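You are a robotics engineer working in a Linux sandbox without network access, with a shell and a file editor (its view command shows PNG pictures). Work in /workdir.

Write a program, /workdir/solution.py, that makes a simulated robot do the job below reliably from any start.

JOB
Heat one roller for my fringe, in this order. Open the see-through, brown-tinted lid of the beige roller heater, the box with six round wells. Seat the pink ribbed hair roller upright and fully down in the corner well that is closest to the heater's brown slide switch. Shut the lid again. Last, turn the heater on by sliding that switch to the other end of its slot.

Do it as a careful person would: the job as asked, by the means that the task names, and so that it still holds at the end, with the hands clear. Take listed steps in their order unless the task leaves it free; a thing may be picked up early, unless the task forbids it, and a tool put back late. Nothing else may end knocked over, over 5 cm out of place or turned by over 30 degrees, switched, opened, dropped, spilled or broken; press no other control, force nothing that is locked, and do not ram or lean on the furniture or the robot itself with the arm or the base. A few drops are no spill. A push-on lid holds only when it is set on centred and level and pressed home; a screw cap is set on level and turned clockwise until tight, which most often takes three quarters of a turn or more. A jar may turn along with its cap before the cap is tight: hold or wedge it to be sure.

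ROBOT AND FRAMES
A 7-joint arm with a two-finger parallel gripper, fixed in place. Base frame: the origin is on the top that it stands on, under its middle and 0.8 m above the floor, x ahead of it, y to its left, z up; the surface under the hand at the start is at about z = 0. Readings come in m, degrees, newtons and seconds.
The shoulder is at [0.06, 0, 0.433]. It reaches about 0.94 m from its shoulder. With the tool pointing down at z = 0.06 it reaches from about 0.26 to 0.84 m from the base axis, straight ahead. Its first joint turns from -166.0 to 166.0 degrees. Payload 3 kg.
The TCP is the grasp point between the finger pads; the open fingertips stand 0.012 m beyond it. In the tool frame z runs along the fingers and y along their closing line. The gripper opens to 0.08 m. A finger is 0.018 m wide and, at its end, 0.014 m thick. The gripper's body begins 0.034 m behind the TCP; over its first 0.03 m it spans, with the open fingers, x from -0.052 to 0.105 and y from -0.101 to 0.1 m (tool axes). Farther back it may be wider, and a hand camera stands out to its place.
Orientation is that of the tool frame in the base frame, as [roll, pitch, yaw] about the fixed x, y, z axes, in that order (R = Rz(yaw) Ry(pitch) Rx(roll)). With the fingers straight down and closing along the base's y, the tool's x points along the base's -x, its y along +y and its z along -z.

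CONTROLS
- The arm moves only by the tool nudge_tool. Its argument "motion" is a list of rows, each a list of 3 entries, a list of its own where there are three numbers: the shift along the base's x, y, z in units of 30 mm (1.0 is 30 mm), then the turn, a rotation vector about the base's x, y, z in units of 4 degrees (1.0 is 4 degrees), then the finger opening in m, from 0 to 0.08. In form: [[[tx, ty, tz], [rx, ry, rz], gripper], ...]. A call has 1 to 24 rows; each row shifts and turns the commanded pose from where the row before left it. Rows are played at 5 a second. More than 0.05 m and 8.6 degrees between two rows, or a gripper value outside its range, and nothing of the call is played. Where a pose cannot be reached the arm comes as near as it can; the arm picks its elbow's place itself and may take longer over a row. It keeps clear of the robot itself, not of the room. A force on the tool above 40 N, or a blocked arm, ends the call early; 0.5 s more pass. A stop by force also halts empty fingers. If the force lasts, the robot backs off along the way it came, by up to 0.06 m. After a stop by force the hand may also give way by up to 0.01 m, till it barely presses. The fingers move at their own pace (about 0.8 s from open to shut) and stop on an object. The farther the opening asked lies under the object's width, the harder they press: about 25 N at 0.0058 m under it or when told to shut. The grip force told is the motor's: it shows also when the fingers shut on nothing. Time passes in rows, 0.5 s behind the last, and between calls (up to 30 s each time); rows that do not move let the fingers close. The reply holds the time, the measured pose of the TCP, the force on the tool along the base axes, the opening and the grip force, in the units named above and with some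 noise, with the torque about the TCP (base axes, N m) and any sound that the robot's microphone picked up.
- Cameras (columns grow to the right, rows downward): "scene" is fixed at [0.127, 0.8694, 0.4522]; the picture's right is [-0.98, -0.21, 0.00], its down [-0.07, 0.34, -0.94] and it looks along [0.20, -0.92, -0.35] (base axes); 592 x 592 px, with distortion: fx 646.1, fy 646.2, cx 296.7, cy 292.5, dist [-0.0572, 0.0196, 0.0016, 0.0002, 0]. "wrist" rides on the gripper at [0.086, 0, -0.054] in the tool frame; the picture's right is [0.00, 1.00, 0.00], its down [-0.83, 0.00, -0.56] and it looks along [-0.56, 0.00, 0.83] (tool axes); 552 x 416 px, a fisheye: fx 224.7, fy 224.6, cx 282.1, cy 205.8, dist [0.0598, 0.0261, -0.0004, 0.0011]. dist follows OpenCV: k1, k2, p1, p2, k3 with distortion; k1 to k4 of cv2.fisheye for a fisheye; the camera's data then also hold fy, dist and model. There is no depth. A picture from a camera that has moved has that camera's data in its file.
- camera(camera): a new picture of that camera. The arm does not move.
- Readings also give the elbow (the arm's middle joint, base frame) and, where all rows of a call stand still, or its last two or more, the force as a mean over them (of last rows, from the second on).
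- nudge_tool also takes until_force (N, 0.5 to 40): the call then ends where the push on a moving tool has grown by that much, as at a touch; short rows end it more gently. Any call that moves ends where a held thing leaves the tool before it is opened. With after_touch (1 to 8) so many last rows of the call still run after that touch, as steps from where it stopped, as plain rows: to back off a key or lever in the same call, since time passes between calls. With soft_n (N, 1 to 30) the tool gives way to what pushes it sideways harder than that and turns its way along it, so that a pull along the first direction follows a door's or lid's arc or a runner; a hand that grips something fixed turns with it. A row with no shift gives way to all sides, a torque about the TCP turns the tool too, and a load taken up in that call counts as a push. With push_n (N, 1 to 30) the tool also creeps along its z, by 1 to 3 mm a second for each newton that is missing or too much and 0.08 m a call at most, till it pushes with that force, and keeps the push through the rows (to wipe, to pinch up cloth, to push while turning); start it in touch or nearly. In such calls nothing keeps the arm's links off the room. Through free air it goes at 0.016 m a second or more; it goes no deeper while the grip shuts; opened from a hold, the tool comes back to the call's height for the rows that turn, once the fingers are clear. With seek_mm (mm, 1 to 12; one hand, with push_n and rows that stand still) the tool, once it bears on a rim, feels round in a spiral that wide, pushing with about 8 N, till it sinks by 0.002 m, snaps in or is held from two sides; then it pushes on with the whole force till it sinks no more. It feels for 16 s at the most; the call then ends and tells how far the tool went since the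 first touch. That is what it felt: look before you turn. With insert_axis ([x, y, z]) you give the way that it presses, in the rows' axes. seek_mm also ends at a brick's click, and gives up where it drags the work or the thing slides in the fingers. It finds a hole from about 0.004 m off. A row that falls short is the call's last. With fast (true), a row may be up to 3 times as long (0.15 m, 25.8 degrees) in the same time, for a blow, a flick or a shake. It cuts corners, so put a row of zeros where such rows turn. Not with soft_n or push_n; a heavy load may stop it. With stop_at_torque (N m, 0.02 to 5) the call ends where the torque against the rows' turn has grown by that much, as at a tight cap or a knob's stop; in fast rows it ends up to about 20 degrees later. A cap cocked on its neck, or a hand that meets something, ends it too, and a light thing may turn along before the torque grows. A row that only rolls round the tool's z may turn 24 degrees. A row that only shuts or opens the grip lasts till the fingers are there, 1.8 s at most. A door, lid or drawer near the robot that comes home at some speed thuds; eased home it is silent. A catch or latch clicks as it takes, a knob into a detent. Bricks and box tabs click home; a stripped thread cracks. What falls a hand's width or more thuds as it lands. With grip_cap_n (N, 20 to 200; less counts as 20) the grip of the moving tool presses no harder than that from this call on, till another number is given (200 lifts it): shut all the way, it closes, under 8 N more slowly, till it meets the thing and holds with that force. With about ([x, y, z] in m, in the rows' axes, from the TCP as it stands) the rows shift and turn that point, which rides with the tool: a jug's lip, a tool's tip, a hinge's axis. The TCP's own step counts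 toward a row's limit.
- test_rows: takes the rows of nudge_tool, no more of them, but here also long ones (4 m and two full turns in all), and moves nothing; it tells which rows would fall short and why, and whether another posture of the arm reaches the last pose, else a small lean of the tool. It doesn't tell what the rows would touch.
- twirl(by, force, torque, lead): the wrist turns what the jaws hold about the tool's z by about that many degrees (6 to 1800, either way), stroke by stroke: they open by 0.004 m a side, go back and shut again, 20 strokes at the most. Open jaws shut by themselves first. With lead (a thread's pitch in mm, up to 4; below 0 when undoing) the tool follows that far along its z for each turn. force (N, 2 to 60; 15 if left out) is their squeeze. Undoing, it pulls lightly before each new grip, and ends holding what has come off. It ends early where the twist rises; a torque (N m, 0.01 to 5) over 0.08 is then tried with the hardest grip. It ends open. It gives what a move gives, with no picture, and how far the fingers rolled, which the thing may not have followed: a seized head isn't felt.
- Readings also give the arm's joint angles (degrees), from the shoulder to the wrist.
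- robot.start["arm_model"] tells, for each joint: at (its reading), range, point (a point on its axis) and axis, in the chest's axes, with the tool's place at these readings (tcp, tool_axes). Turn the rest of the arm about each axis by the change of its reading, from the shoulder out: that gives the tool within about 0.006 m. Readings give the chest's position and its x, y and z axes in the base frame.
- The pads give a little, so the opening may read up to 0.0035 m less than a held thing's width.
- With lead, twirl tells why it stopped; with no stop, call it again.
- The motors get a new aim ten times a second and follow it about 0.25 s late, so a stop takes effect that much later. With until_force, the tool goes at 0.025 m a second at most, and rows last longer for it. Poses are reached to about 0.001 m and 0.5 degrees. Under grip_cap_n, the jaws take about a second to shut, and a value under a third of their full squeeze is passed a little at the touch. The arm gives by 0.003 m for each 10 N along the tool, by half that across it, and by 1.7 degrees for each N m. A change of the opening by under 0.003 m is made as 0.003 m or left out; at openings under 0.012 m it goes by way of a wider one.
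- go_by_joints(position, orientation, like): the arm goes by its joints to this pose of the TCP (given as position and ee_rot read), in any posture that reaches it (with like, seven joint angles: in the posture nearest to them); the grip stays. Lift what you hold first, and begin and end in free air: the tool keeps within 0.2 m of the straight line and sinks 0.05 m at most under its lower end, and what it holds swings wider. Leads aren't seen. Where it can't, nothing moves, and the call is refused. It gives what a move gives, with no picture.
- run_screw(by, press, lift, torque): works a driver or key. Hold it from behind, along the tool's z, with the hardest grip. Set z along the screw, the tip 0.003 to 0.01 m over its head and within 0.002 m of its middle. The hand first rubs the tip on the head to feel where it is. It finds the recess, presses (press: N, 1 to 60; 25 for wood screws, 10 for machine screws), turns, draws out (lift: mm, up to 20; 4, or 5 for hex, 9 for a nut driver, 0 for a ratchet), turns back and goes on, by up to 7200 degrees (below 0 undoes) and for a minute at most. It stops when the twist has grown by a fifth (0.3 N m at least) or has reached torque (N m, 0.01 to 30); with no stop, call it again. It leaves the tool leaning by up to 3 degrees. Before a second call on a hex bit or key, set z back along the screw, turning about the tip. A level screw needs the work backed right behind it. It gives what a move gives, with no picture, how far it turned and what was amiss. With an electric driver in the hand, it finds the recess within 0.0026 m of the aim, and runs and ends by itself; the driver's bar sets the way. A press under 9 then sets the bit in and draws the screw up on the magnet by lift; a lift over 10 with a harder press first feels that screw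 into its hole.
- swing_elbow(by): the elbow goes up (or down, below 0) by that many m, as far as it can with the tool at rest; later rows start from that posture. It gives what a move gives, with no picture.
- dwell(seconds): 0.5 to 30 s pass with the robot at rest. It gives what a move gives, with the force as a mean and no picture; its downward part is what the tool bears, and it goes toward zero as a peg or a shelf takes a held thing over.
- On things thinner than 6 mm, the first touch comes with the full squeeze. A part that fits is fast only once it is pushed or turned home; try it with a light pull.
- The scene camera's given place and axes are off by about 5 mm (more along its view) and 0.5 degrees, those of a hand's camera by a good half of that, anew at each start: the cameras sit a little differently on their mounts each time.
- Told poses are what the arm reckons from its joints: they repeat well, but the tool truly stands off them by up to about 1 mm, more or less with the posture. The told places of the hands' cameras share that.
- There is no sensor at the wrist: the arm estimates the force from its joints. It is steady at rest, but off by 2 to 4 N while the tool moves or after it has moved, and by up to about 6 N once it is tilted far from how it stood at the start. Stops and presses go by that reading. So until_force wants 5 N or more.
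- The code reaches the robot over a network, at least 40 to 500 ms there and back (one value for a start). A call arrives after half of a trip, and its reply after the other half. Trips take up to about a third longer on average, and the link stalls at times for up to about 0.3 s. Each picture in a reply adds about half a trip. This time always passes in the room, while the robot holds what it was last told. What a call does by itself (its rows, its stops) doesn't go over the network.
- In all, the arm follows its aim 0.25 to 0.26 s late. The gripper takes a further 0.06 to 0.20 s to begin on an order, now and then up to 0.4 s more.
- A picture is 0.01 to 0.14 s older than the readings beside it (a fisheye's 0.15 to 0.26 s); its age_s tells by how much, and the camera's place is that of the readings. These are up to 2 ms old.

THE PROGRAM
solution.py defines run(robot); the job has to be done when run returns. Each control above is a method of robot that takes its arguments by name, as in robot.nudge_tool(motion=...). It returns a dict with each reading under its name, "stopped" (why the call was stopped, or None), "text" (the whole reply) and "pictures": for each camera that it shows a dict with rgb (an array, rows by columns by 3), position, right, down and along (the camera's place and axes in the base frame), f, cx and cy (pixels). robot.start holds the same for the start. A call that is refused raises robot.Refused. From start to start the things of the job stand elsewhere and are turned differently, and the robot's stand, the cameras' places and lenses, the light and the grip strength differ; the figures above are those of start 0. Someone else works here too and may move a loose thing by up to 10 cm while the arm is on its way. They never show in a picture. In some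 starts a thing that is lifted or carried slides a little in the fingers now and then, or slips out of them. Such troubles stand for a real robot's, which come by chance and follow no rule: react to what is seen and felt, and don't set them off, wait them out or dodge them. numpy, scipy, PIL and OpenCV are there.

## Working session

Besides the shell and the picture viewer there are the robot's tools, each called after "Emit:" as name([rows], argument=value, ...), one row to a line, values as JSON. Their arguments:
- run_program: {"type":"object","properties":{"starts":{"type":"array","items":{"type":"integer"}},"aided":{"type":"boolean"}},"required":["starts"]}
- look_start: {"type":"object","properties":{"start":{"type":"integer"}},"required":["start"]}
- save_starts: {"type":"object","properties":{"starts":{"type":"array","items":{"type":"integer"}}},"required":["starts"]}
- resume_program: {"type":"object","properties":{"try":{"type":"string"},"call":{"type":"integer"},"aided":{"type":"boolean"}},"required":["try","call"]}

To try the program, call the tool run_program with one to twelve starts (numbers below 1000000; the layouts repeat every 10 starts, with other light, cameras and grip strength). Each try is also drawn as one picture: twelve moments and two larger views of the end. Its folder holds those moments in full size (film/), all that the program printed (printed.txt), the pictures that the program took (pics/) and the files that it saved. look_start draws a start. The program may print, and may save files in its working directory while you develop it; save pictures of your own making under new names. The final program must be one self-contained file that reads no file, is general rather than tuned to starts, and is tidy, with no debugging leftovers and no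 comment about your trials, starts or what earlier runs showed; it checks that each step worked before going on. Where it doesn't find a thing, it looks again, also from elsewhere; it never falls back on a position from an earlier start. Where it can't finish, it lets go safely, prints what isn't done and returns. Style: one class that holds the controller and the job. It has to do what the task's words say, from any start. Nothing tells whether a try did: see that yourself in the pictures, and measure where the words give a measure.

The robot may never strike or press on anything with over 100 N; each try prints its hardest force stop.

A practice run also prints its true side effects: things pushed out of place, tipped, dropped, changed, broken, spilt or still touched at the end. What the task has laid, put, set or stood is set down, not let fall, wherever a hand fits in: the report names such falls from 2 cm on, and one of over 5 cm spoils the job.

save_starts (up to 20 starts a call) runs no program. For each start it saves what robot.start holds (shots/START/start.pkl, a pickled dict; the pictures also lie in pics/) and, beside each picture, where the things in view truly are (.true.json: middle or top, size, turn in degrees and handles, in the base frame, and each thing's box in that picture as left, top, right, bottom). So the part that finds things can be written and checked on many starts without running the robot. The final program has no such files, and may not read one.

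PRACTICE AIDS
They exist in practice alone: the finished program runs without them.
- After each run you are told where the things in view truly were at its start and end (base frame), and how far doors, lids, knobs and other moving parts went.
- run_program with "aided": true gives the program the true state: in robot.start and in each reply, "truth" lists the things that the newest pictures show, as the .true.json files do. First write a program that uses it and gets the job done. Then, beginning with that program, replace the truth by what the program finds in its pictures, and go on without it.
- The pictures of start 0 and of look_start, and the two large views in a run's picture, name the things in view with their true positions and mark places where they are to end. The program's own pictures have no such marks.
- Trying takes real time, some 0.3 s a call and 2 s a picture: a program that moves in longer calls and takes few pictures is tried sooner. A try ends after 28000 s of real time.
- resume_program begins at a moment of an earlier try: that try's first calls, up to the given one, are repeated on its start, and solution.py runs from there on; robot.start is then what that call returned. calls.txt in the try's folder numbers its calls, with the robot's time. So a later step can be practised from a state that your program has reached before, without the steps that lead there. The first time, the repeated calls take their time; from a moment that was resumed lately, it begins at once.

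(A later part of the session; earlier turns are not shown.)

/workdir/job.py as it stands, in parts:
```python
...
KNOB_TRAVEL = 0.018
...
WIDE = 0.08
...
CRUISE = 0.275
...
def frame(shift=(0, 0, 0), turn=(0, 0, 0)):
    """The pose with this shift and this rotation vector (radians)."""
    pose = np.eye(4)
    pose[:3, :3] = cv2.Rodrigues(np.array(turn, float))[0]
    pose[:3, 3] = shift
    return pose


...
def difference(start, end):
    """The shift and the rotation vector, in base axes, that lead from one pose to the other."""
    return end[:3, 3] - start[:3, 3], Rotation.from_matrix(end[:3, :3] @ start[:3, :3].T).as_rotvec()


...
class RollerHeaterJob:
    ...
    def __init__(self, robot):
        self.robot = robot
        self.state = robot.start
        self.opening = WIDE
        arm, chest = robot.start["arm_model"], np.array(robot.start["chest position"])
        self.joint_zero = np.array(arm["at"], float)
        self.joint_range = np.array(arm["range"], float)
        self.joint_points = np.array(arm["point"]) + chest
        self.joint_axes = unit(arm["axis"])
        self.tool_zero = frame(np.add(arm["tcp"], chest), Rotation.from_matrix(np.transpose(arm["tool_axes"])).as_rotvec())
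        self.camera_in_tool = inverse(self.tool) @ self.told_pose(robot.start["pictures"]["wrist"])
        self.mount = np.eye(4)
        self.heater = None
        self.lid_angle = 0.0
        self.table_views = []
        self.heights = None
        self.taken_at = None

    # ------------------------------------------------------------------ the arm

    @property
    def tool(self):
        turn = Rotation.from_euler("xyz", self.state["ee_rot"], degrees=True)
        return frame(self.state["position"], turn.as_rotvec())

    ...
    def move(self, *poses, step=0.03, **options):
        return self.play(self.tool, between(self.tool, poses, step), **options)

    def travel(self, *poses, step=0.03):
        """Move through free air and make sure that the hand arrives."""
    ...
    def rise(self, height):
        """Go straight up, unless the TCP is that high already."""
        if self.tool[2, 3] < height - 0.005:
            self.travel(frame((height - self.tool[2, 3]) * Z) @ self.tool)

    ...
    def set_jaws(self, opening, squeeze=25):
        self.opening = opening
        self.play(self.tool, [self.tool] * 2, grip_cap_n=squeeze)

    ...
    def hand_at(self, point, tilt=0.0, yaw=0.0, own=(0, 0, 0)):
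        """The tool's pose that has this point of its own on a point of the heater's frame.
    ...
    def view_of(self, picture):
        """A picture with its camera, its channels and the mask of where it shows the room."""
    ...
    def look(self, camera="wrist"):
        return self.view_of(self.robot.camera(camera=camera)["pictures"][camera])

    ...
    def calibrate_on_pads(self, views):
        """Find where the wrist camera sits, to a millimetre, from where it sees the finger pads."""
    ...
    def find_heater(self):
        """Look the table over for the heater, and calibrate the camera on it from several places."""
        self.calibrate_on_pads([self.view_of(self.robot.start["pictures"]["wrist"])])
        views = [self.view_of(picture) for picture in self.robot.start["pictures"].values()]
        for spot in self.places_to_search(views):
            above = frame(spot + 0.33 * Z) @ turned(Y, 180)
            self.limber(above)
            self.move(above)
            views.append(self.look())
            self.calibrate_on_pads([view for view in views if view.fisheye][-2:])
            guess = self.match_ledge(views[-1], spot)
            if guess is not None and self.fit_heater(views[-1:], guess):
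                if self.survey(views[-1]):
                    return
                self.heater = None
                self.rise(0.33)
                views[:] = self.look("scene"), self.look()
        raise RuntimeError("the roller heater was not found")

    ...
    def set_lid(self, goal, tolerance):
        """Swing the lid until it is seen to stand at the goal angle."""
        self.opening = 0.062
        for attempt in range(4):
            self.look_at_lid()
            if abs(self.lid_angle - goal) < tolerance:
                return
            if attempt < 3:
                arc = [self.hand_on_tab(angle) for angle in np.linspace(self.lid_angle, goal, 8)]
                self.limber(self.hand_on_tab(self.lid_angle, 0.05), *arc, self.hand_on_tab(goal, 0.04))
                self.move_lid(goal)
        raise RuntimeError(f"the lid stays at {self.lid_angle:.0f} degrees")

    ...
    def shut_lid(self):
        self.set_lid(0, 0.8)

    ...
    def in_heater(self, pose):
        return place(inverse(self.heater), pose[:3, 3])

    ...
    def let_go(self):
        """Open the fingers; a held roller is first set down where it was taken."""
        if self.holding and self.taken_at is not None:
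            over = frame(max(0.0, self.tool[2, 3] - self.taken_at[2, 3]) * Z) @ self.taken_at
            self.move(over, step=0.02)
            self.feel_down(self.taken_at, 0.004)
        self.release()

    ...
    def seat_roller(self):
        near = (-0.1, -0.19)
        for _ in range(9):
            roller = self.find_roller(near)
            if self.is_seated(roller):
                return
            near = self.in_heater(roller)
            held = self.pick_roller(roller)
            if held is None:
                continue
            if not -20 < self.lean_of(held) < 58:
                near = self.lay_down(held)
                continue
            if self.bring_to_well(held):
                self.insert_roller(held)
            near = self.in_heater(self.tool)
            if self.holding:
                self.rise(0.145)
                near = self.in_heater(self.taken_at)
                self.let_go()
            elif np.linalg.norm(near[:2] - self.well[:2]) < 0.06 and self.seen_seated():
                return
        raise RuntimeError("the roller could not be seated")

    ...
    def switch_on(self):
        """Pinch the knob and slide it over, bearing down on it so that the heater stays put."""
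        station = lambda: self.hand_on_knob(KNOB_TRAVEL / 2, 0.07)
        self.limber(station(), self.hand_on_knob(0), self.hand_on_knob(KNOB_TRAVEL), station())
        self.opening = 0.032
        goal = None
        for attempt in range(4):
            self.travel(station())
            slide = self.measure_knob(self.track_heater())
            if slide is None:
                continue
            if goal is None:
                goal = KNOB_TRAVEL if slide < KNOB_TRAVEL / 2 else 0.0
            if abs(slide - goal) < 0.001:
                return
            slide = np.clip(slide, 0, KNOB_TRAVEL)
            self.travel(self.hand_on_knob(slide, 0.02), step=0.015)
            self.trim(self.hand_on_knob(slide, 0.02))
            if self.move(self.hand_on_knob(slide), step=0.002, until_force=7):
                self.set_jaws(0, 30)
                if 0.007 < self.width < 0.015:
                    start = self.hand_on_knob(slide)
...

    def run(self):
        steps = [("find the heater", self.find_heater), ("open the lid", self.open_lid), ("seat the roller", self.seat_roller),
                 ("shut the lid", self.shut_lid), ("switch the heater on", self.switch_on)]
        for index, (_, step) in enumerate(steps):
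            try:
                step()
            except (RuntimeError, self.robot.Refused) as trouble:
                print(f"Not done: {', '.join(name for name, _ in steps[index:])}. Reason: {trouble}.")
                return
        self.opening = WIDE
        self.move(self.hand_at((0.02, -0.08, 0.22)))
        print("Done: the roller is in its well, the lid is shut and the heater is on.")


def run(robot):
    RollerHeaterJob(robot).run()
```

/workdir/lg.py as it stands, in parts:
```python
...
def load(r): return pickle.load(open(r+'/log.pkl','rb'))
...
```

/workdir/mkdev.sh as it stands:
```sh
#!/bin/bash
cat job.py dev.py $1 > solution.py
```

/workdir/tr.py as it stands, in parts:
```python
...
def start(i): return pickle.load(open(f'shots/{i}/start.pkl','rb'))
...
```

View /workdir/runs/008_start4/film.png

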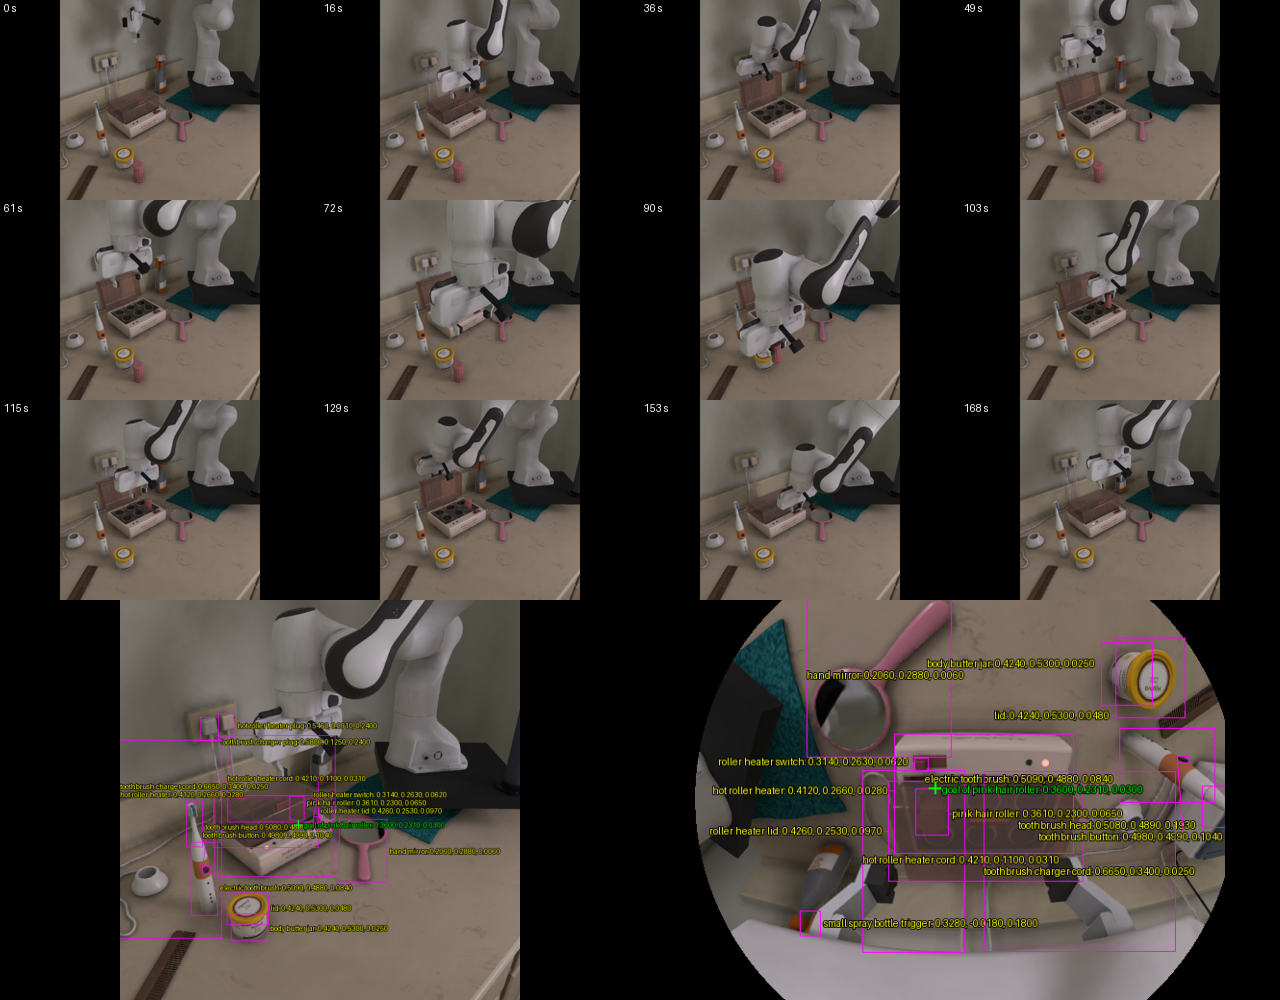

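```bash
cd /workdir && ./mkdev.sh && grep -n "heard" runs/008_start1/printed.txt | cut -c1-330
```

```text
(no output)
```

Emit:
run_program(starts=[0,2,3,5,6,7,8,9], aided=true)

```text
start 0: the program ran to its end; ended at 171 s after 111 calls; force stops 0; side effects: none; picture: runs/009_start0/film.png
truly, at the start (base frame, m): roller heater lid middle [0.425, 0.183, 0.097], turned to -0.0 degrees (shut 0.0, open 100.0); pink hair roller middle [0.341, 0.398, 0.035], turned -92.0 degrees; front right roller well top [0.36, 0.161, 0.03], turned -135.0 degrees; roller heater switch middle [0.326, 0.206, 0.062], slid to 0.0 (shut 0.0, open 0.018); hot roller heater plug middle [0.546, 0.02, 0.24], turned -135.0 degrees; toothbrush charger plug middle [0.58, 0.054, 0.24], turned -135.0 degrees; small spray bottle trigger middle [0.328, -0.089, 0.18], turned to -0.0 degrees (shut 0.0, open 20.0); hot roller heater cord middle [0.421, 0.039, 0.031]; hot roller heater middle [0.412, 0.196, 0.028], turned -135.0 degrees; toothbrush head middle [0.508, 0.418, 0.193], turned -135.0 degrees; small spray bottle middle [0.315, -0.117, 0.112], turned -115.0 degrees; toothbrush charger cord middle [0.665, 0.269, 0.025]
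truly, at the end (base frame, m): roller heater lid middle [0.425, 0.181, 0.097], turned to -0.0 degrees (shut 0.0, open 100.0); pink hair roller middle [0.36, 0.158, 0.065], turned -47.0 degrees; roller heater switch middle [0.313, 0.192, 0.062], slid to 0.018 (shut 0.0, open 0.018); hot roller heater middle [0.412, 0.195, 0.028], turned -135.0 degrees; toothbrush head middle [0.508, 0.418, 0.193], turned -135.0 degrees; hand mirror middle [0.206, 0.218, 0.006], turned -93.0 degrees; toothbrush button middle [0.498, 0.428, 0.104], slid to -0.0 (shut 0.0, open 0.002); hot roller heater cord middle [0.421, 0.039, 0.031]; electric toothbrush middle [0.509, 0.417, 0.084], turned -135.0 degrees; hot roller heater plug middle [0.546, 0.02, 0.24], turned -135.0 degrees; lid middle [0.424, 0.46, 0.048], turned -125.0 degrees; toothbrush charger plug middle [0.58, 0.054, 0.24], turned -135.0 degrees; body butter jar middle [0.424, 0.46, 0.025], turned -125.0 degrees; small spray bottle trigger middle [0.328, -0.089, 0.18], turned to -0.0 degrees (shut 0.0, open 20.0); toothbrush charger cord middle [0.665, 0.269, 0.025]; small spray bottle middle [0.315, -0.117, 0.112], turned -115.0 degrees
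truly, parts that move: roller heater lid turns from 0 (shut) to 100 (open) degrees: -0 at the start, -0 to 100 on the way, -0 at the end; roller heater switch slides from 0 (shut) to 18 (open) mm: 0 at the start, 0 to 18 on the way, 18 at the end; small spray bottle trigger turns from 0 (shut) to 20 (open) degrees: -0 at the start, -0 to -0 on the way, -0 at the end; toothbrush button slides from 0 (shut) to 2 (open) mm: -0 at the start, -0 to -0 on the way, -0 at the end; cleaner start key slides from 0 (shut) to 2 (open) mm: -0 at the start, -0 to -0 on the way, -0 at the end; jewelry cleaner lid turns from 0 (shut) to 104 (open) degrees: -0 at the start, -0 to -0 on the way, -0 at the end
Done: the roller is in its well, the lid is shut and the heater is on.

start 2: the program ran to its end; ended at 175 s after 114 calls; force stops 0; side effects: none; picture: runs/009_start2/film.png
truly, at the start (base frame, m): roller heater lid middle [0.39, 0.218, 0.097], turned to -0.0 degrees (shut 0.0, open 100.0); pink hair roller middle [0.295, 0.383, 0.035], turned -81.0 degrees; front right roller well top [0.325, 0.196, 0.03], turned -135.0 degrees; roller heater switch middle [0.291, 0.241, 0.062], slid to 0.0 (shut 0.0, open 0.018); hot roller heater plug middle [0.51, 0.056, 0.24], turned -135.0 degrees; toothbrush charger plug middle [0.544, 0.089, 0.24], turned -135.0 degrees; small spray bottle trigger middle [0.292, -0.053, 0.18], turned to -0.0 degrees (shut 0.0, open 20.0); hot roller heater cord middle [0.386, 0.074, 0.031]; toothbrush head middle [0.473, 0.454, 0.193], turned -135.0 degrees; hot roller heater middle [0.376, 0.232, 0.028], turned -135.0 degrees; small spray bottle middle [0.279, -0.081, 0.112], turned -115.0 degrees; toothbrush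 charger cord middle [0.629, 0.304, 0.025]; toothbrush button middle [0.463, 0.463, 0.104], slid to -0.0 (shut 0.0, open 0.002)
truly, at the end (base frame, m): roller heater lid middle [0.39, 0.218, 0.097], turned to -0.0 degrees (shut 0.0, open 100.0); pink hair roller middle [0.325, 0.195, 0.065], turned -82.0 degrees; front right roller well top [0.325, 0.195, 0.03], turned -135.0 degrees; roller heater switch middle [0.278, 0.228, 0.062], slid to 0.018 (shut 0.0, open 0.018); hot roller heater middle [0.377, 0.231, 0.028], turned -135.0 degrees; toothbrush head middle [0.473, 0.454, 0.193], turned -135.0 degrees; hand mirror middle [0.171, 0.253, 0.006], turned -93.0 degrees; toothbrush button middle [0.463, 0.463, 0.104], slid to -0.0 (shut 0.0, open 0.002); hot roller heater cord middle [0.386, 0.074, 0.031]; electric toothbrush middle [0.474, 0.453, 0.084], turned -135.0 degrees; lid middle [0.389, 0.495, 0.048], turned -125.0 degrees; hot roller heater plug middle [0.51, 0.056, 0.24], turned -135.0 degrees; toothbrush charger plug middle [0.544, 0.089, 0.24], turned -135.0 degrees; body butter jar middle [0.389, 0.495, 0.025], turned -125.0 degrees; toothbrush charger cord middle [0.629, 0.304, 0.025]; small spray bottle middle [0.279, -0.081, 0.112], turned -115.0 degrees
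truly, parts that move: roller heater lid turns from 0 (shut) to 100 (open) degrees: -0 at the start, -0 to 100 on the way, -0 at the end; roller heater switch slides from 0 (shut) to 18 (open) mm: 0 at the start, 0 to 18 on the way, 18 at the end; small spray bottle trigger turns from 0 (shut) to 20 (open) degrees: -0 at the start, -0 to -0 on the way, -0 at the end; toothbrush button slides from 0 (shut) to 2 (open) mm: -0 at the start, -0 to -0 on the way, -0 at the end; top right drawer slides from 0 (shut) to 410 (open) mm: 0 at the start, 0 to 0 on the way, 0 at the end; cleaner start key slides from 0 (shut) to 2 (open) mm: -0 at the start, -0 to -0 on the way, -0 at the end; jewelry cleaner lid turns from 0 (shut) to 104 (open) degrees: -0 at the start, -0 to -0 on the way, -0 at the end
Done: the roller is in its well, the lid is shut and the heater is on.

start 3: the program ran to its end; ended at 206 s after 115 calls; force stops 0; side effects: none; picture: runs/009_start3/film.png
truly, at the start (base frame, m): roller heater lid middle [0.39, 0.218, 0.097], turned to -0.0 degrees (shut 0.0, open 100.0); pink hair roller middle [0.327, 0.448, 0.035], turned 111.0 degrees; front right roller well top [0.325, 0.196, 0.03], turned -135.0 degrees; roller heater switch middle [0.291, 0.241, 0.062], slid to 0.0 (shut 0.0, open 0.018); hot roller heater plug middle [0.51, 0.056, 0.24], turned -135.0 degrees; toothbrush charger plug middle [0.544, 0.089, 0.24], turned -135.0 degrees; small spray bottle trigger middle [0.292, -0.053, 0.18], turned to -0.0 degrees (shut 0.0, open 20.0); small spray bottle middle [0.279, -0.081, 0.112], turned -115.0 degrees; hot roller heater cord middle [0.386, 0.074, 0.031]; hot roller heater middle [0.376, 0.232, 0.028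], turned -135.0 degrees
truly, at the end (base frame, m): roller heater lid middle [0.389, 0.218, 0.097], turned to -0.0 degrees (shut 0.0, open 100.0); pink hair roller middle [0.325, 0.194, 0.065], turned 171.0 degrees; front right roller well top [0.324, 0.195, 0.03], turned -135.0 degrees; roller heater switch middle [0.277, 0.228, 0.062], slid to 0.018 (shut 0.0, open 0.018); hot roller heater middle [0.376, 0.231, 0.028], turned -135.0 degrees; toothbrush head middle [0.473, 0.454, 0.193], turned -135.0 degrees; hand mirror middle [0.171, 0.253, 0.006], turned -93.0 degrees; toothbrush button middle [0.463, 0.463, 0.104], slid to -0.0 (shut 0.0, open 0.002); hot roller heater cord middle [0.385, 0.074, 0.031]; electric toothbrush middle [0.474, 0.453, 0.084], turned -135.0 degrees; hot roller heater plug middle [0.51, 0.056, 0.24], turned -135.0 degrees; lid middle [0.389, 0.495, 0.048], turned -125.0 degrees; toothbrush charger plug middle [0.544, 0.089, 0.24], turned -135.0 degrees; body butter jar middle [0.389, 0.495, 0.025], turned -125.0 degrees; toothbrush charger cord middle [0.629, 0.304, 0.025]; small spray bottle middle [0.279, -0.081, 0.112], turned -115.0 degrees
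truly, parts that move: roller heater lid turns from 0 (shut) to 100 (open) degrees: -0 at the start, -0 to 100 on the way, -0 at the end; roller heater switch slides from 0 (shut) to 18 (open) mm: 0 at the start, 0 to 18 on the way, 18 at the end; small spray bottle trigger turns from 0 (shut) to 20 (open) degrees: -0 at the start, -0 to -0 on the way, -0 at the end; toothbrush button slides from 0 (shut) to 2 (open) mm: -0 at the start, -0 to -0 on the way, -0 at the end; cleaner start key slides from 0 (shut) to 2 (open) mm: -0 at the start, -0 to -0 on the way, -0 at the end; jewelry cleaner lid turns from 0 (shut) to 104 (open) degrees: -0 at the start, -0 to -0 on the way, -0 at the end
Done: the roller is in its well, the lid is shut and the heater is on.

start 5: the program ran to its end; ended at 190 s after 122 calls; force stops 0; side effects: none; picture: runs/009_start5/film.png
truly, at the start (base frame, m): roller heater lid middle [0.39, 0.218, 0.097], turned to -0.0 degrees (shut 0.0, open 100.0); pink hair roller middle [0.34, 0.569, 0.035], turned 61.0 degrees; front right roller well top [0.325, 0.196, 0.03], turned -135.0 degrees; roller heater switch middle [0.291, 0.241, 0.062], slid to 0.0 (shut 0.0, open 0.018); toothbrush charger plug middle [0.544, 0.089, 0.24], turned -135.0 degrees; hot roller heater plug middle [0.51, 0.056, 0.24], turned -135.0 degrees; toothbrush head middle [0.473, 0.454, 0.193], turned -135.0 degrees; toothbrush button middle [0.463, 0.463, 0.104], slid to -0.0 (shut 0.0, open 0.002); electric toothbrush middle [0.474, 0.453, 0.084], turned -135.0 degrees; hot roller heater middle [0.376, 0.232, 0.028], turned -135.0 degrees; toothbrush charger cord middle [0.629, 0.304, 0.025]; lid middle [0.389, 0.495, 0.048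], turned -125.0 degrees; hot roller heater cord middle [0.386, 0.074, 0.031]; toothbrush charger middle [0.615, 0.389, 0.017], turned -135.0 degrees; small spray bottle trigger middle [0.292, -0.053, 0.18], turned to -0.0 degrees (shut 0.0, open 20.0); body butter jar middle [0.389, 0.495, 0.025], turned -125.0 degrees
truly, at the end (base frame, m): roller heater lid middle [0.39, 0.217, 0.097], turned to -0.0 degrees (shut 0.0, open 100.0); pink hair roller middle [0.325, 0.194, 0.065], turned 76.0 degrees; front right roller well top [0.325, 0.195, 0.03], turned -135.0 degrees; roller heater switch middle [0.278, 0.228, 0.062], slid to 0.0179 (shut 0.0, open 0.018); hot roller heater middle [0.377, 0.23, 0.028], turned -135.0 degrees; toothbrush head middle [0.473, 0.454, 0.193], turned -135.0 degrees; hand mirror middle [0.171, 0.253, 0.006], turned -93.0 degrees; toothbrush button middle [0.463, 0.463, 0.104], slid to -0.0 (shut 0.0, open 0.002); hot roller heater cord middle [0.385, 0.074, 0.031]; electric toothbrush middle [0.474, 0.453, 0.084], turned -135.0 degrees; hot roller heater plug middle [0.51, 0.056, 0.24], turned -135.0 degrees; lid middle [0.389, 0.495, 0.048], turned -125.0 degrees; toothbrush charger plug middle [0.544, 0.089, 0.24], turned -135.0 degrees; body butter jar middle [0.389, 0.495, 0.025], turned -125.0 degrees; small spray bottle trigger middle [0.292, -0.053, 0.18], turned to -0.0 degrees (shut 0.0, open 20.0); toothbrush charger cord middle [0.629, 0.304, 0.025]
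truly, parts that move: roller heater lid turns from 0 (shut) to 100 (open) degrees: -0 at the start, -0 to 100 on the way, -0 at the end; roller heater switch slides from 0 (shut) to 18 (open) mm: 0 at the start, 0 to 18 on the way, 17.9 at the end; toothbrush button slides from 0 (shut) to 2 (open) mm: -0 at the start, -0 to -0 on the way, -0 at the end; small spray bottle trigger turns from 0 (shut) to 20 (open) degrees: -0 at the start, -0 to -0 on the way, -0 at the end; top right drawer slides from 0 (shut) to 410 (open) mm: 0 at the start, 0 to 0 on the way, 0 at the end; cleaner start key slides from 0 (shut) to 2 (open) mm: -0 at the start, -0 to -0 on the way, -0 at the end; jewelry cleaner lid turns from 0 (shut) to 104 (open) degrees: -0 at the start, -0 to -0 on the way, -0 at the end
Done: the roller is in its well, the lid is shut and the heater is on.

start 6: the program ran to its end; ended at 210 s after 110 calls; force stops 0; side effects: none; picture: runs/009_start6/film.png
truly, at the start (base frame, m): roller heater lid middle [0.425, 0.183, 0.097], turned to -0.0 degrees (shut 0.0, open 100.0); pink hair roller middle [0.312, 0.357, 0.035], turned -108.0 degrees; front right roller well top [0.36, 0.161, 0.03], turned -135.0 degrees; roller heater switch middle [0.326, 0.206, 0.062], slid to 0.0 (shut 0.0, open 0.018); toothbrush head middle [0.508, 0.418, 0.193], turned -135.0 degrees; lid middle [0.424, 0.46, 0.048], turned -125.0 degrees; toothbrush button middle [0.498, 0.428, 0.104], slid to -0.0 (shut 0.0, open 0.002); body butter jar middle [0.424, 0.46, 0.025], turned -125.0 degrees; electric toothbrush middle [0.509, 0.417, 0.084], turned -135.0 degrees
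truly, at the end (base frame, m): roller heater lid middle [0.426, 0.182, 0.097], turned to -0.0 degrees (shut 0.0, open 100.0); pink hair roller middle [0.362, 0.159, 0.065], turned -108.0 degrees; front right roller well top [0.36, 0.16, 0.03], turned -135.0 degrees; roller heater switch middle [0.313, 0.193, 0.062], slid to 0.018 (shut 0.0, open 0.018); hot roller heater middle [0.412, 0.196, 0.028], turned -135.0 degrees; toothbrush head middle [0.508, 0.418, 0.193], turned -135.0 degrees; hand mirror middle [0.206, 0.218, 0.006], turned -93.0 degrees; toothbrush button middle [0.498, 0.428, 0.104], slid to -0.0 (shut 0.0, open 0.002); hot roller heater cord middle [0.421, 0.039, 0.031]; electric toothbrush middle [0.509, 0.417, 0.084], turned -135.0 degrees; hot roller heater plug middle [0.546, 0.02, 0.24], turned -135.0 degrees; lid middle [0.424, 0.46, 0.048], turned -125.0 degrees; body butter jar middle [0.424, 0.46, 0.025], turned -125.0 degrees; small spray bottle trigger middle [0.328, -0.089, 0.18], turned to -0.0 degrees (shut 0.0, open 20.0); toothbrush charger cord middle [0.665, 0.269, 0.025]; small spray bottle middle [0.315, -0.117, 0.112], turned -115.0 degrees
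truly, parts that move: roller heater lid turns from 0 (shut) to 100 (open) degrees: -0 at the start, -0 to 100 on the way, -0 at the end; roller heater switch slides from 0 (shut) to 18 (open) mm: 0 at the start, 0 to 18 on the way, 18 at the end; toothbrush button slides from 0 (shut) to 2 (open) mm: -0 at the start, -0 to -0 on the way, -0 at the end; small spray bottle trigger turns from 0 (shut) to 20 (open) degrees: -0 at the start, -0 to -0 on the way, -0 at the end; cleaner start key slides from 0 (shut) to 2 (open) mm: -0 at the start, -0 to -0 on the way, -0 at the end; jewelry cleaner lid turns from 0 (shut) to 104 (open) degrees: -0 at the start, -0 to -0 on the way, -0 at the end
Done: the roller is in its well, the lid is shut and the heater is on.

start 7: the program ran to its end; ended at 170 s after 122 calls; force stops 0; side effects: none; picture: runs/009_start7/film.png
truly, at the start (base frame, m): roller heater lid middle [0.39, 0.218, 0.097], turned to -0.0 degrees (shut 0.0, open 100.0); pink hair roller middle [0.336, 0.559, 0.035], turned 37.0 degrees; front right roller well top [0.325, 0.196, 0.03], turned -135.0 degrees; roller heater switch middle [0.291, 0.241, 0.062], slid to 0.0 (shut 0.0, open 0.018); hot roller heater plug middle [0.51, 0.056, 0.24], turned -135.0 degrees; toothbrush charger plug middle [0.544, 0.089, 0.24], turned -135.0 degrees; small spray bottle trigger middle [0.292, -0.053, 0.18], turned to -0.0 degrees (shut 0.0, open 20.0); hot roller heater cord middle [0.386, 0.074, 0.031]; toothbrush head middle [0.473, 0.454, 0.193], turned -135.0 degrees; hot roller heater middle [0.376, 0.232, 0.028], turned -135.0 degrees; small spray bottle middle [0.279, -0.081, 0.112], turned -115.0 degrees
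truly, at the end (base frame, m): roller heater lid middle [0.389, 0.217, 0.097], turned to -0.0 degrees (shut 0.0, open 100.0); pink hair roller middle [0.325, 0.195, 0.065], turned 54.0 degrees; front right roller well top [0.324, 0.195, 0.03], turned -135.0 degrees; roller heater switch middle [0.278, 0.228, 0.062], slid to 0.0179 (shut 0.0, open 0.018); hot roller heater middle [0.376, 0.231, 0.028], turned -135.0 degrees; toothbrush head middle [0.473, 0.454, 0.193], turned -135.0 degrees; hand mirror middle [0.171, 0.253, 0.006], turned -93.0 degrees; toothbrush button middle [0.463, 0.463, 0.104], slid to -0.0 (shut 0.0, open 0.002); hot roller heater cord middle [0.385, 0.074, 0.031]; electric toothbrush middle [0.474, 0.453, 0.084], turned -135.0 degrees; hot roller heater plug middle [0.51, 0.056, 0.24], turned -135.0 degrees; lid middle [0.389, 0.495, 0.048], turned -125.0 degrees; toothbrush charger plug middle [0.544, 0.089, 0.24], turned -135.0 degrees; body butter jar middle [0.389, 0.495, 0.025], turned -125.0 degrees; toothbrush charger cord middle [0.629, 0.304, 0.025]; small spray bottle middle [0.279, -0.081, 0.112], turned -115.0 degrees
truly, parts that move: roller heater lid turns from 0 (shut) to 100 (open) degrees: -0 at the start, -0 to 100 on the way, -0 at the end; roller heater switch slides from 0 (shut) to 18 (open) mm: 0 at the start, 0 to 18 on the way, 17.9 at the end; small spray bottle trigger turns from 0 (shut) to 20 (open) degrees: -0 at the start, -0 to -0 on the way, -0 at the end; toothbrush button slides from 0 (shut) to 2 (open) mm: -0 at the start, -0 to -0 on the way, -0 at the end; top right drawer slides from 0 (shut) to 410 (open) mm: 0 at the start, 0 to 0 on the way, 0 at the end; cleaner start key slides from 0 (shut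) to 2 (open) mm: -0 at the start, -0 to -0 on the way, -0 at the end; jewelry cleaner lid turns from 0 (shut) to 104 (open) degrees: -0 at the start, -0 to -0 on the way, -0 at the end; wide counter drawer slides from 0 (shut) to 410 (open) mm: 0 at the start, 0 to 0 on the way, 0 at the end
Done: the roller is in its well, the lid is shut and the heater is on.

start 8: the program ran to its end; ended at 176 s after 114 calls; force stops 0; side effects: none; picture: runs/009_start8/film.png
truly, at the start (base frame, m): roller heater lid middle [0.425, 0.183, 0.097], turned to -0.0 degrees (shut 0.0, open 100.0); pink hair roller middle [0.334, 0.342, 0.035], turned -50.0 degrees; front right roller well top [0.36, 0.161, 0.03], turned -135.0 degrees; roller heater switch middle [0.326, 0.206, 0.062], slid to 0.0 (shut 0.0, open 0.018); hot roller heater plug middle [0.546, 0.02, 0.24], turned -135.0 degrees; toothbrush charger plug middle [0.58, 0.054, 0.24], turned -135.0 degrees; small spray bottle trigger middle [0.328, -0.089, 0.18], turned to -0.0 degrees (shut 0.0, open 20.0); toothbrush head middle [0.508, 0.418, 0.193], turned -135.0 degrees; hot roller heater middle [0.412, 0.196, 0.028], turned -135.0 degrees; hot roller heater cord middle [0.421, 0.039, 0.031]; electric toothbrush middle [0.509, 0.417, 0.084], turned -135.0 degrees; small spray bottle middle [0.315, -0.117, 0.112], turned -115.0 degrees
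truly, at the end (base frame, m): roller heater lid middle [0.425, 0.182, 0.097], turned to -0.0 degrees (shut 0.0, open 100.0); pink hair roller middle [0.36, 0.16, 0.065], turned -51.0 degrees; front right roller well top [0.36, 0.16, 0.03], turned -135.0 degrees; roller heater switch middle [0.313, 0.192, 0.062], slid to 0.018 (shut 0.0, open 0.018); hot roller heater middle [0.412, 0.196, 0.028], turned -135.0 degrees; toothbrush head middle [0.508, 0.418, 0.193], turned -135.0 degrees; hand mirror middle [0.206, 0.218, 0.006], turned -93.0 degrees; toothbrush button middle [0.498, 0.428, 0.104], slid to -0.0 (shut 0.0, open 0.002); hot roller heater cord middle [0.421, 0.039, 0.031]; electric toothbrush middle [0.509, 0.417, 0.084], turned -135.0 degrees; lid middle [0.424, 0.46, 0.048], turned -125.0 degrees; hot roller heater plug middle [0.546, 0.02, 0.24], turned -135.0 degrees; body butter jar middle [0.424, 0.46, 0.025], turned -125.0 degrees; small spray bottle trigger middle [0.328, -0.089, 0.18], turned to -0.0 degrees (shut 0.0, open 20.0); toothbrush charger cord middle [0.665, 0.269, 0.025]; small spray bottle middle [0.315, -0.117, 0.112], turned -115.0 degrees
truly, parts that move: roller heater lid turns from 0 (shut) to 100 (open) degrees: -0 at the start, -0 to 100 on the way, -0 at the end; roller heater switch slides from 0 (shut) to 18 (open) mm: 0 at the start, 0 to 18 on the way, 18 at the end; small spray bottle trigger turns from 0 (shut) to 20 (open) degrees: -0 at the start, -0 to -0 on the way, -0 at the end; toothbrush button slides from 0 (shut) to 2 (open) mm: -0 at the start, -0 to -0 on the way, -0 at the end; cleaner start key slides from 0 (shut) to 2 (open) mm: -0 at the start, -0 to -0 on the way, -0 at the end; jewelry cleaner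 lid turns from 0 (shut) to 104 (open) degrees: -0 at the start, -0 to -0 on the way, -0 at the end
Done: the roller is in its well, the lid is shut and the heater is on.

start 9: the program ran to its end; ended at 161 s after 107 calls; force stops 0; side effects: none; picture: runs/009_start9/film.png
truly, at the start (base frame, m): roller heater lid middle [0.425, 0.183, 0.097], turned to -0.0 degrees (shut 0.0, open 100.0); pink hair roller middle [0.297, 0.396, 0.035], turned 75.0 degrees; front right roller well top [0.36, 0.161, 0.03], turned -135.0 degrees; roller heater switch middle [0.326, 0.206, 0.062], slid to 0.0 (shut 0.0, open 0.018); hot roller heater plug middle [0.546, 0.02, 0.24], turned -135.0 degrees; toothbrush charger plug middle [0.58, 0.054, 0.24], turned -135.0 degrees; small spray bottle trigger middle [0.328, -0.089, 0.18], turned to -0.0 degrees (shut 0.0, open 20.0); hot roller heater cord middle [0.421, 0.039, 0.031]; small spray bottle middle [0.315, -0.117, 0.112], turned -115.0 degrees; hot roller heater middle [0.412, 0.196, 0.028], turned -135.0 degrees; toothbrush head middle [0.508, 0.418, 0.193], turned -135.0 degrees; toothbrush charger cord middle [0.665, 0.269, 0.025]; toothbrush button middle [0.498, 0.428, 0.104], slid to -0.0 (shut 0.0, open 0.002)
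truly, at the end (base frame, m): roller heater lid middle [0.425, 0.182, 0.097], turned to -0.0 degrees (shut 0.0, open 100.0); pink hair roller middle [0.36, 0.159, 0.065], turned 60.0 degrees; front right roller well top [0.36, 0.16, 0.03], turned -135.0 degrees; roller heater switch middle [0.313, 0.192, 0.062], slid to 0.018 (shut 0.0, open 0.018); hot roller heater middle [0.412, 0.195, 0.028], turned -135.0 degrees; toothbrush head middle [0.508, 0.418, 0.193], turned -135.0 degrees; hand mirror middle [0.206, 0.218, 0.006], turned -93.0 degrees; toothbrush button middle [0.498, 0.428, 0.104], slid to -0.0 (shut 0.0, open 0.002); hot roller heater cord middle [0.421, 0.039, 0.031]; electric toothbrush middle [0.509, 0.417, 0.084], turned -135.0 degrees; lid middle [0.424, 0.46, 0.048], turned -125.0 degrees; body butter jar middle [0.424, 0.46, 0.025], turned -125.0 degrees; small spray bottle trigger middle [0.328, -0.089, 0.18], turned to -0.0 degrees (shut 0.0, open 20.0); toothbrush charger cord middle [0.665, 0.269, 0.025]; small spray bottle middle [0.315, -0.117, 0.112], turned -115.0 degrees; toothbrush charger middle [0.65, 0.354, 0.017], turned -135.0 degrees
truly, parts that move: roller heater lid turns from 0 (shut) to 100 (open) degrees: -0 at the start, -0 to 100 on the way, -0 at the end; roller heater switch slides from 0 (shut) to 18 (open) mm: 0 at the start, 0 to 18 on the way, 18 at the end; small spray bottle trigger turns from 0 (shut) to 20 (open) degrees: -0 at the start, -0 to -0 on the way, -0 at the end; toothbrush button slides from 0 (shut) to 2 (open) mm: -0 at the start, -0 to -0 on the way, -0 at the end; cleaner start key slides from 0 (shut) to 2 (open) mm: -0 at the start, -0 to -0 on the way, -0 at the end; jewelry cleaner lid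 turns from 0 (shut) to 104 (open) degrees: -0 at the start, -0 to -0 on the way, -0 at the end
Done: the roller is in its well, the lid is shut and the heater is on.
```

```bash
cd /workdir && cat > an.py <<'EOF'
import sys,glob,re,pickle,numpy as np
np.set_printoptions(precision=3,suppress=True,linewidth=200)
for d in sorted(glob.glob('runs/'+sys.argv[1]+'*')):
    try: L=open(d+'/trace.txt').read().split('\n')
    except FileNotFoundError: continue
    print('==',d, open(d+'/printed.txt').read().strip()[-150:])
    fmax=0;out=[]
    for l in L:
        m=re.match(r'\s+#(\d+) (\d+)s (\[.*?\]) F \[(.*?)\] w (\S+)',l)
        if m:
            f=np.linalg.norm([float(x) for x in m[4].split()]); fmax=max(fmax,f)
            tags=[]
            if 'heard' in l: tags.append(re.search(r"'heard': '(.*?)'",l)[1])
            s=re.search(r"'(stopped in row \d+|[a-z ]*short[a-z \d]*)': (.{0,45})",l)
            if s: tags.append(s[2][1:22] if 'force on the tool' in s[2] else s[1]+s[2])
            if f>16: tags.append(f'F{f:.0f}')
            if tags: out.append(f"#{m[1]} z{m[3].strip('[]').split()[2]} "+','.join(tags).replace('the force on the tool','touch'))
        elif 'REFUSED' in l or 'False' in l or ' None' in l.split('err')[0][:40]: out.append(l[:90])
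    print('  ',' | '.join(out))
    sh=[float(l.rsplit(',',1)[1].strip(' )')) for l in L if l.startswith('fit_roller')]
    print('   shares',sh,'Fmax',round(fmax))
    print('   held',[re.sub(r'\s+',' ',l.split('] ',1)[1]) for l in L if l.startswith('roller_in_hand')])
    print('   lid',[re.sub(r'np.float64\((-?\d+\.\d)\d*(e-\d+)?\)',r'\1',l.split('] ',1)[1]) for l in L if l.startswith('measure_lid')],'knob',[re.sub(r'np.float64\((-?\d+\.\d{4})\d*\)',r'\1',l.split('] ',1)[1]) for l in L if l.startswith('measure_knob')])
EOF
python3 an.py 009
```

```text
== runs/009_start0 Done: the roller is in its well, the lid is shut and the heater is on.
   #66 z0.0801 touch | #67 z0.08 touch | #92 z0.1301 touch
   shares [0.99, 0.98, 0.94, 0.97, 0.97, 0.99] Fmax 9
   held ['c [ 0.0008 -0.0001 0.017 ] ax [ 0.008 -0.003 -1. ]', 'c [ 0.001 -0.0001 0.0168] ax [ 0.005 -0.002 -1. ]', 'c [ 0.0009 -0.0001 0.0169] ax [ 0.003 -0.002 -1. ]']
   lid ['(0.0, -0.0, [[55, 121]])', '(99.2, 100.0, [[44, 118]])', '(99.1, 100.0, [[42, 117]])', '(-0.0, -0.0, [[58, 123]])'] knob ['(-0.0001, 0.0, [[12, 14]])', '(0.0178, 0.018, [[13, 14]])']
== runs/009_start2 Done: the roller is in its well, the lid is shut and the heater is on.
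   #67 z0.0803 touch | #68 z0.0804 touch | #94 z0.1301 touch
   shares [0.98, 0.95, 0.94, 0.94, 0.97, 0.99] Fmax 14
   held ['c [-0.0006 -0.0001 0.0177] ax [ 0.021 0. -1. ]', 'c [-0.0003 -0.0001 0.0175] ax [ 0.02 0.001 -1. ]', 'c [-0.0002 -0.0001 0.0175] ax [ 0.022 0.001 -1. ]']
   lid ['(-0.0, -0.0, [[77, 121]])', '(98.9, 100.0, [[37, 115]])', '(98.7, 100.0, [[40, 117]])', '(-0.0, -0.0, [[80, 121]])'] knob ['(-0.0002, 0.0, [[11, 12]])', '(0.0176, 0.018, [[12, 14]])']
== runs/009_start3 Done: the roller is in its well, the lid is shut and the heater is on.
   #70 z0.0802 touch | #71 z0.0802 touch | #96 z0.1293 touch
   shares [1.0, 1.0, 0.9, 0.94, 0.9, 0.93] Fmax 9
   held ['c [ 0.0002 -0.0001 0.017 ] ax [ 0.002 0.001 -1. ]', 'c [ 0.0005 -0.0001 0.0168] ax [ 0.002 0.002 -1. ]', 'c [ 0.0005 -0.0001 0.0168] ax [ 0.003 0.002 -1. ]']
   lid ['(-0.0, -0.0, [[66, 122]])', '(98.9, 100.0, [[44, 119]])', '(99.0, 100.0, [[41, 118]])', '(-0.0, -0.0, [[67, 123]])'] knob ['(np.float64(-5.406018654414063e-05), 0.0, [[12, 14]])', '(0.0177, 0.018, [[11, 14]])']
== runs/009_start5 Done: the roller is in its well, the lid is shut and the heater is on.
   #77 z0.0801 touch | #78 z0.0801 touch | #103 z0.1302 touch
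   shares [1.0, 0.96, 0.97, 0.87, 0.95, 0.95, 0.95] Fmax 9
   held ['c [ 0.0001 -0.0002 0.017 ] ax [ 0.007 0.004 -1. ]', 'c [ 0.0006 -0.0003 0.0166] ax [ 0.005 0.005 -1. ]', 'c [ 0.0004 -0.0003 0.0167] ax [ 0.003 0.005 -1. ]']
   lid ['(-0.0, -0.0, [[62, 121]])', '(99.7, 100.0, [[50, 116]])', '(98.9, 100.0, [[40, 116]])', '(-0.0, -0.0, [[59, 121]])'] knob ['(-0.0001, 0.0, [[12, 12]])', '(0.0179, 0.0179, [[12, 12]])']
== runs/009_start6 Done: the roller is in its well, the lid is shut and the heater is on.
   #62 z0.0794 touch | #63 z0.0795 touch | #91 z0.1315 thud,touch
   shares [1.0, 1.0, 0.95, 0.9, 0.94, 0.99] Fmax 12
   held ['c [ 0.0009 -0.0002 0.0161] ax [ 0.021 0.001 -1. ]', 'c [ 0.001 -0.0002 0.0161] ax [ 0.019 0.001 -1. ]', 'c [ 0.0006 -0.0002 0.0162] ax [ 0.009 0.001 -1. ]']
   lid ['(-0.0, -0.0, [[72, 121]])', '(98.9, 100.0, [[46, 117]])', '(98.9, 100.0, [[55, 116]])', '(0.0, -0.0, [[69, 122]])'] knob ['(np.float64(8.174012638028416e-06), 0.0, [[11, 12]])', '(0.0178, 0.018, [[12, 12]])']
== runs/009_start7 Done: the roller is in its well, the lid is shut and the heater is on.
   #78 z0.0808 touch | #79 z0.0811 touch | #103 z0.1311 touch
   shares [0.87, 0.96, 0.98, 0.92, 0.97, 1.0, 0.97] Fmax 10
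   held ['c [ 0.0007 -0.0001 0.0172] ax [ 0.022 0.005 -1. ]', 'c [ 0.0008 -0.0001 0.0172] ax [ 0.016 0.005 -1. ]', 'c [ 0.0007 -0.0001 0.0172] ax [ 0.015 0.006 -1. ]']
   lid ['(-0.1, -0.0, [[39, 120]])', '(98.0, 100.0, [[58, 115]])', '(98.0, 100.0, [[60, 116]])', '(-0.0, -0.0, [[52, 121]])'] knob ['(-0.0001, 0.0, [[12, 12]])', '(0.0177, 0.0179, [[12, 12]])']
== runs/009_start8 Done: the roller is in its well, the lid is shut and the heater is on.
   #65 z0.0803 touch | #66 z0.0803 touch | #94 z0.1291 touch
   shares [1.0, 0.92, 0.93, 0.98, 0.98, 0.99] Fmax 12
   held ['c [ 0.0006 -0.0001 0.0167] ax [ 0.012 -0.003 -1. ]', 'c [ 0.0008 -0.0001 0.0166] ax [ 0.009 -0.003 -1. ]', 'c [ 0.0007 -0.0001 0.0166] ax [ 0.01 -0.002 -1. ]']
   lid ['(0.0, -0.0, [[58, 121]])', '(99.2, 100.0, [[47, 115]])', '(99.3, 100.0, [[33, 115]])', '(0.0, -0.0, [[63, 121]])'] knob ['(np.float64(-8.073072649184438e-05), 0.0, [[12, 14]])', '(0.0178, 0.018, [[12, 14]])']
== runs/009_start9 Done: the roller is in its well, the lid is shut and the heater is on.
   #59 z0.0803 touch | #60 z0.0801 touch | #87 z0.1287 touch
   shares [1.0, 0.97, 1.0, 0.98, 0.98, 0.92] Fmax 10
   held ['c [-0.0005 -0.0001 0.017 ] ax [ 0.016 0.003 -1. ]', 'c [-0.0004 -0.0001 0.017 ] ax [ 0.009 0.004 -1. ]', 'c [-0.0005 -0.0001 0.017 ] ax [ 0.009 0.004 -1. ]']
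   lid ['(0.0, -0.0, [[54, 121]])', '(99.2, 100.0, [[31, 117]])', '(99.2, 100.0, [[55, 117]])', '(-0.0, -0.0, [[60, 122]])'] knob ['(-0.0001, 0.0, [[12, 14]])', '(0.0178, 0.018, [[13, 14]])']
```

```bash
cd /workdir && cat >> an.py <<'EOF'
    try:
        Lg=pickle.load(open(d+'/log.pkl','rb'))
    except Exception: continue
    last={};ev=[]
    for i,(n,k,o) in enumerate(Lg):
        if not isinstance(o,dict): continue
        for t in o.get('truth') or []:
            if t['name'] in('pink hair roller','hot roller heater') and 'centre' in t:
                c=np.array(t['centre']); held=o.get('gripper_force',None)
                p=last.get(t['name'])
                near='position' in o and np.linalg.norm(c-o['position'])<0.045
                if p is not None and np.linalg.norm(c-p[0])>0.004 and not near and not p[1] and n!='camera': ev.append(f"#{i} {t['name'][-6:]} {p[0]}->{c} tilt {t.get('tilt')}")
                if n!='camera' or p is None: last[t['name']]=(c,near)
    if ev: print('   moved',ev)
EOF
python3 an.py 009 | grep -E "==|moved"; python3 an.py 008 | head -3; cat lg.py
```

```text
== runs/009_start0 Done: the roller is in its well, the lid is shut and the heater is on.
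== runs/009_start2 Done: the roller is in its well, the lid is shut and the heater is on.
== runs/009_start3 Done: the roller is in its well, the lid is shut and the heater is on.
== runs/009_start5 Done: the roller is in its well, the lid is shut and the heater is on.
== runs/009_start6 Done: the roller is in its well, the lid is shut and the heater is on.
== runs/009_start7 Done: the roller is in its well, the lid is shut and the heater is on.
== runs/009_start8 Done: the roller is in its well, the lid is shut and the heater is on.
== runs/009_start9 Done: the roller is in its well, the lid is shut and the heater is on.
import pickle,sys,numpy as np
from job import *
np.set_printoptions(precision=4,suppress=True,linewidth=200)
def load(r): return pickle.load(open(r+'/log.pkl','rb'))
def T(o): return {t['name']:t for t in o.get('truth') or []}
def job(L,i=None):
    j=RollerHeaterJob(SimpleNamespace(start=L[0][2])); return j
def view(j,L,i):
    j.state=[l[2] for l in L[:i+1] if isinstance(l[2],dict) and 'gripper_width' in l[2]][-1]; p=list(L[i][2]['pictures'].values())[-1]; v=j.view_of(p); v.rgb=p['rgb']; return v
```

```bash
cd /workdir && cp job.py job_v2.py && python3 - <<'EOF'
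s=open('job.py').read()
old=s[s.index("    def run(self):\n        steps"):s.index("def run(robot):")]
new='''    def back_off(self):
        """Let go of whatever the fingers hold, and rise clear of the work."""
        try:
            if self.holding and self.taken_at is not None:
                self.let_go()
            else:
                self.set_jaws(min(WIDE, self.width + 0.02))
                self.move(self.tool @ frame(-0.04 * Z), step=0.01)
            self.rise(CRUISE)
        except (RuntimeError, self.robot.Refused) as trouble:
            print(f"The hand could not be drawn clear: {trouble}.")

    def accomplish(self, step):
        """Do a step, beginning it anew if it fails; True if it is done."""
        for _ in range(3):
            try:
                step()
                return True
            except (RuntimeError, self.robot.Refused) as trouble:
                print(f"Trouble: {trouble}.")
                self.back_off()
        return False

    def finish(self):
        """See that the lid is still shut, and take the hand away."""
        self.shut_lid()
        self.opening = WIDE
        self.travel(self.hand_at((0.02, -0.08, 0.22)))

    def run(self):
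        steps = [("find the heater", self.find_heater), ("open the lid", self.open_lid),
                 ("seat the roller", self.seat_roller), ("shut the lid", self.shut_lid),
                 ("switch the heater on", self.switch_on), ("check the lid and withdraw", self.finish)]
        for index, (_, step) in enumerate(steps):
            if not self.accomplish(step):
                print(f"Not done: {', '.join(name for name, _ in steps[index:])}.")
                return
        print("Done: the roller is in its well, the lid is shut and the heater is on.")


'''
s=s.replace(old,new)
s=s.replace('''        self.taken_at = None

    # ---''','''        self.taken_at = None
        self.knob_goal = None

    # ---''',1)
s=s.replace('''        goal = None
        for attempt in range(4):''','''        for attempt in range(4):''')
s=s.replace('''            if goal is None:
                goal = KNOB_TRAVEL if slide < KNOB_TRAVEL / 2 else 0.0
''','''            if self.knob_goal is None:
                self.knob_goal = KNOB_TRAVEL if slide < KNOB_TRAVEL / 2 else 0.0
            goal = self.knob_goal
''')
s=s.replace('''        if self.holding and self.taken_at is not None:
            over = frame(max(0.0, self.tool[2, 3] - self.taken_at[2, 3]) * Z) @ self.taken_at
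''','''        if self.holding and self.taken_at is not None:
            if np.linalg.norm(difference(self.tool, self.taken_at)[0][:2]) > 0.01:
                self.move(frame(max(0.0, 0.145 - self.tool[2, 3]) * Z) @ self.tool, step=0.02)
            over = frame(max(0.0, self.tool[2, 3] - self.taken_at[2, 3]) * Z) @ self.taken_at
''')
s=s.replace('''                self.rise(0.145)
                near = self.in_heater(self.taken_at)''','''                near = self.in_heater(self.taken_at)''')
s=s.replace('''        self.calibrate_on_pads([self.view_of(self.robot.start["pictures"]["wrist"])])
        views = [self.view_of(picture) for picture in self.robot.start["pictures"].values()]
''','''        self.heater = None
        self.calibrate_on_pads([self.view_of(self.state["pictures"]["wrist"]) if self.state is self.robot.start else self.look()])
        views = [self.view_of(picture) for picture in self.robot.start["pictures"].values()]
''') if False else s
open('job.py','w').write(s)
EOF
./mkdev.sh
```

```text
(no output)
```

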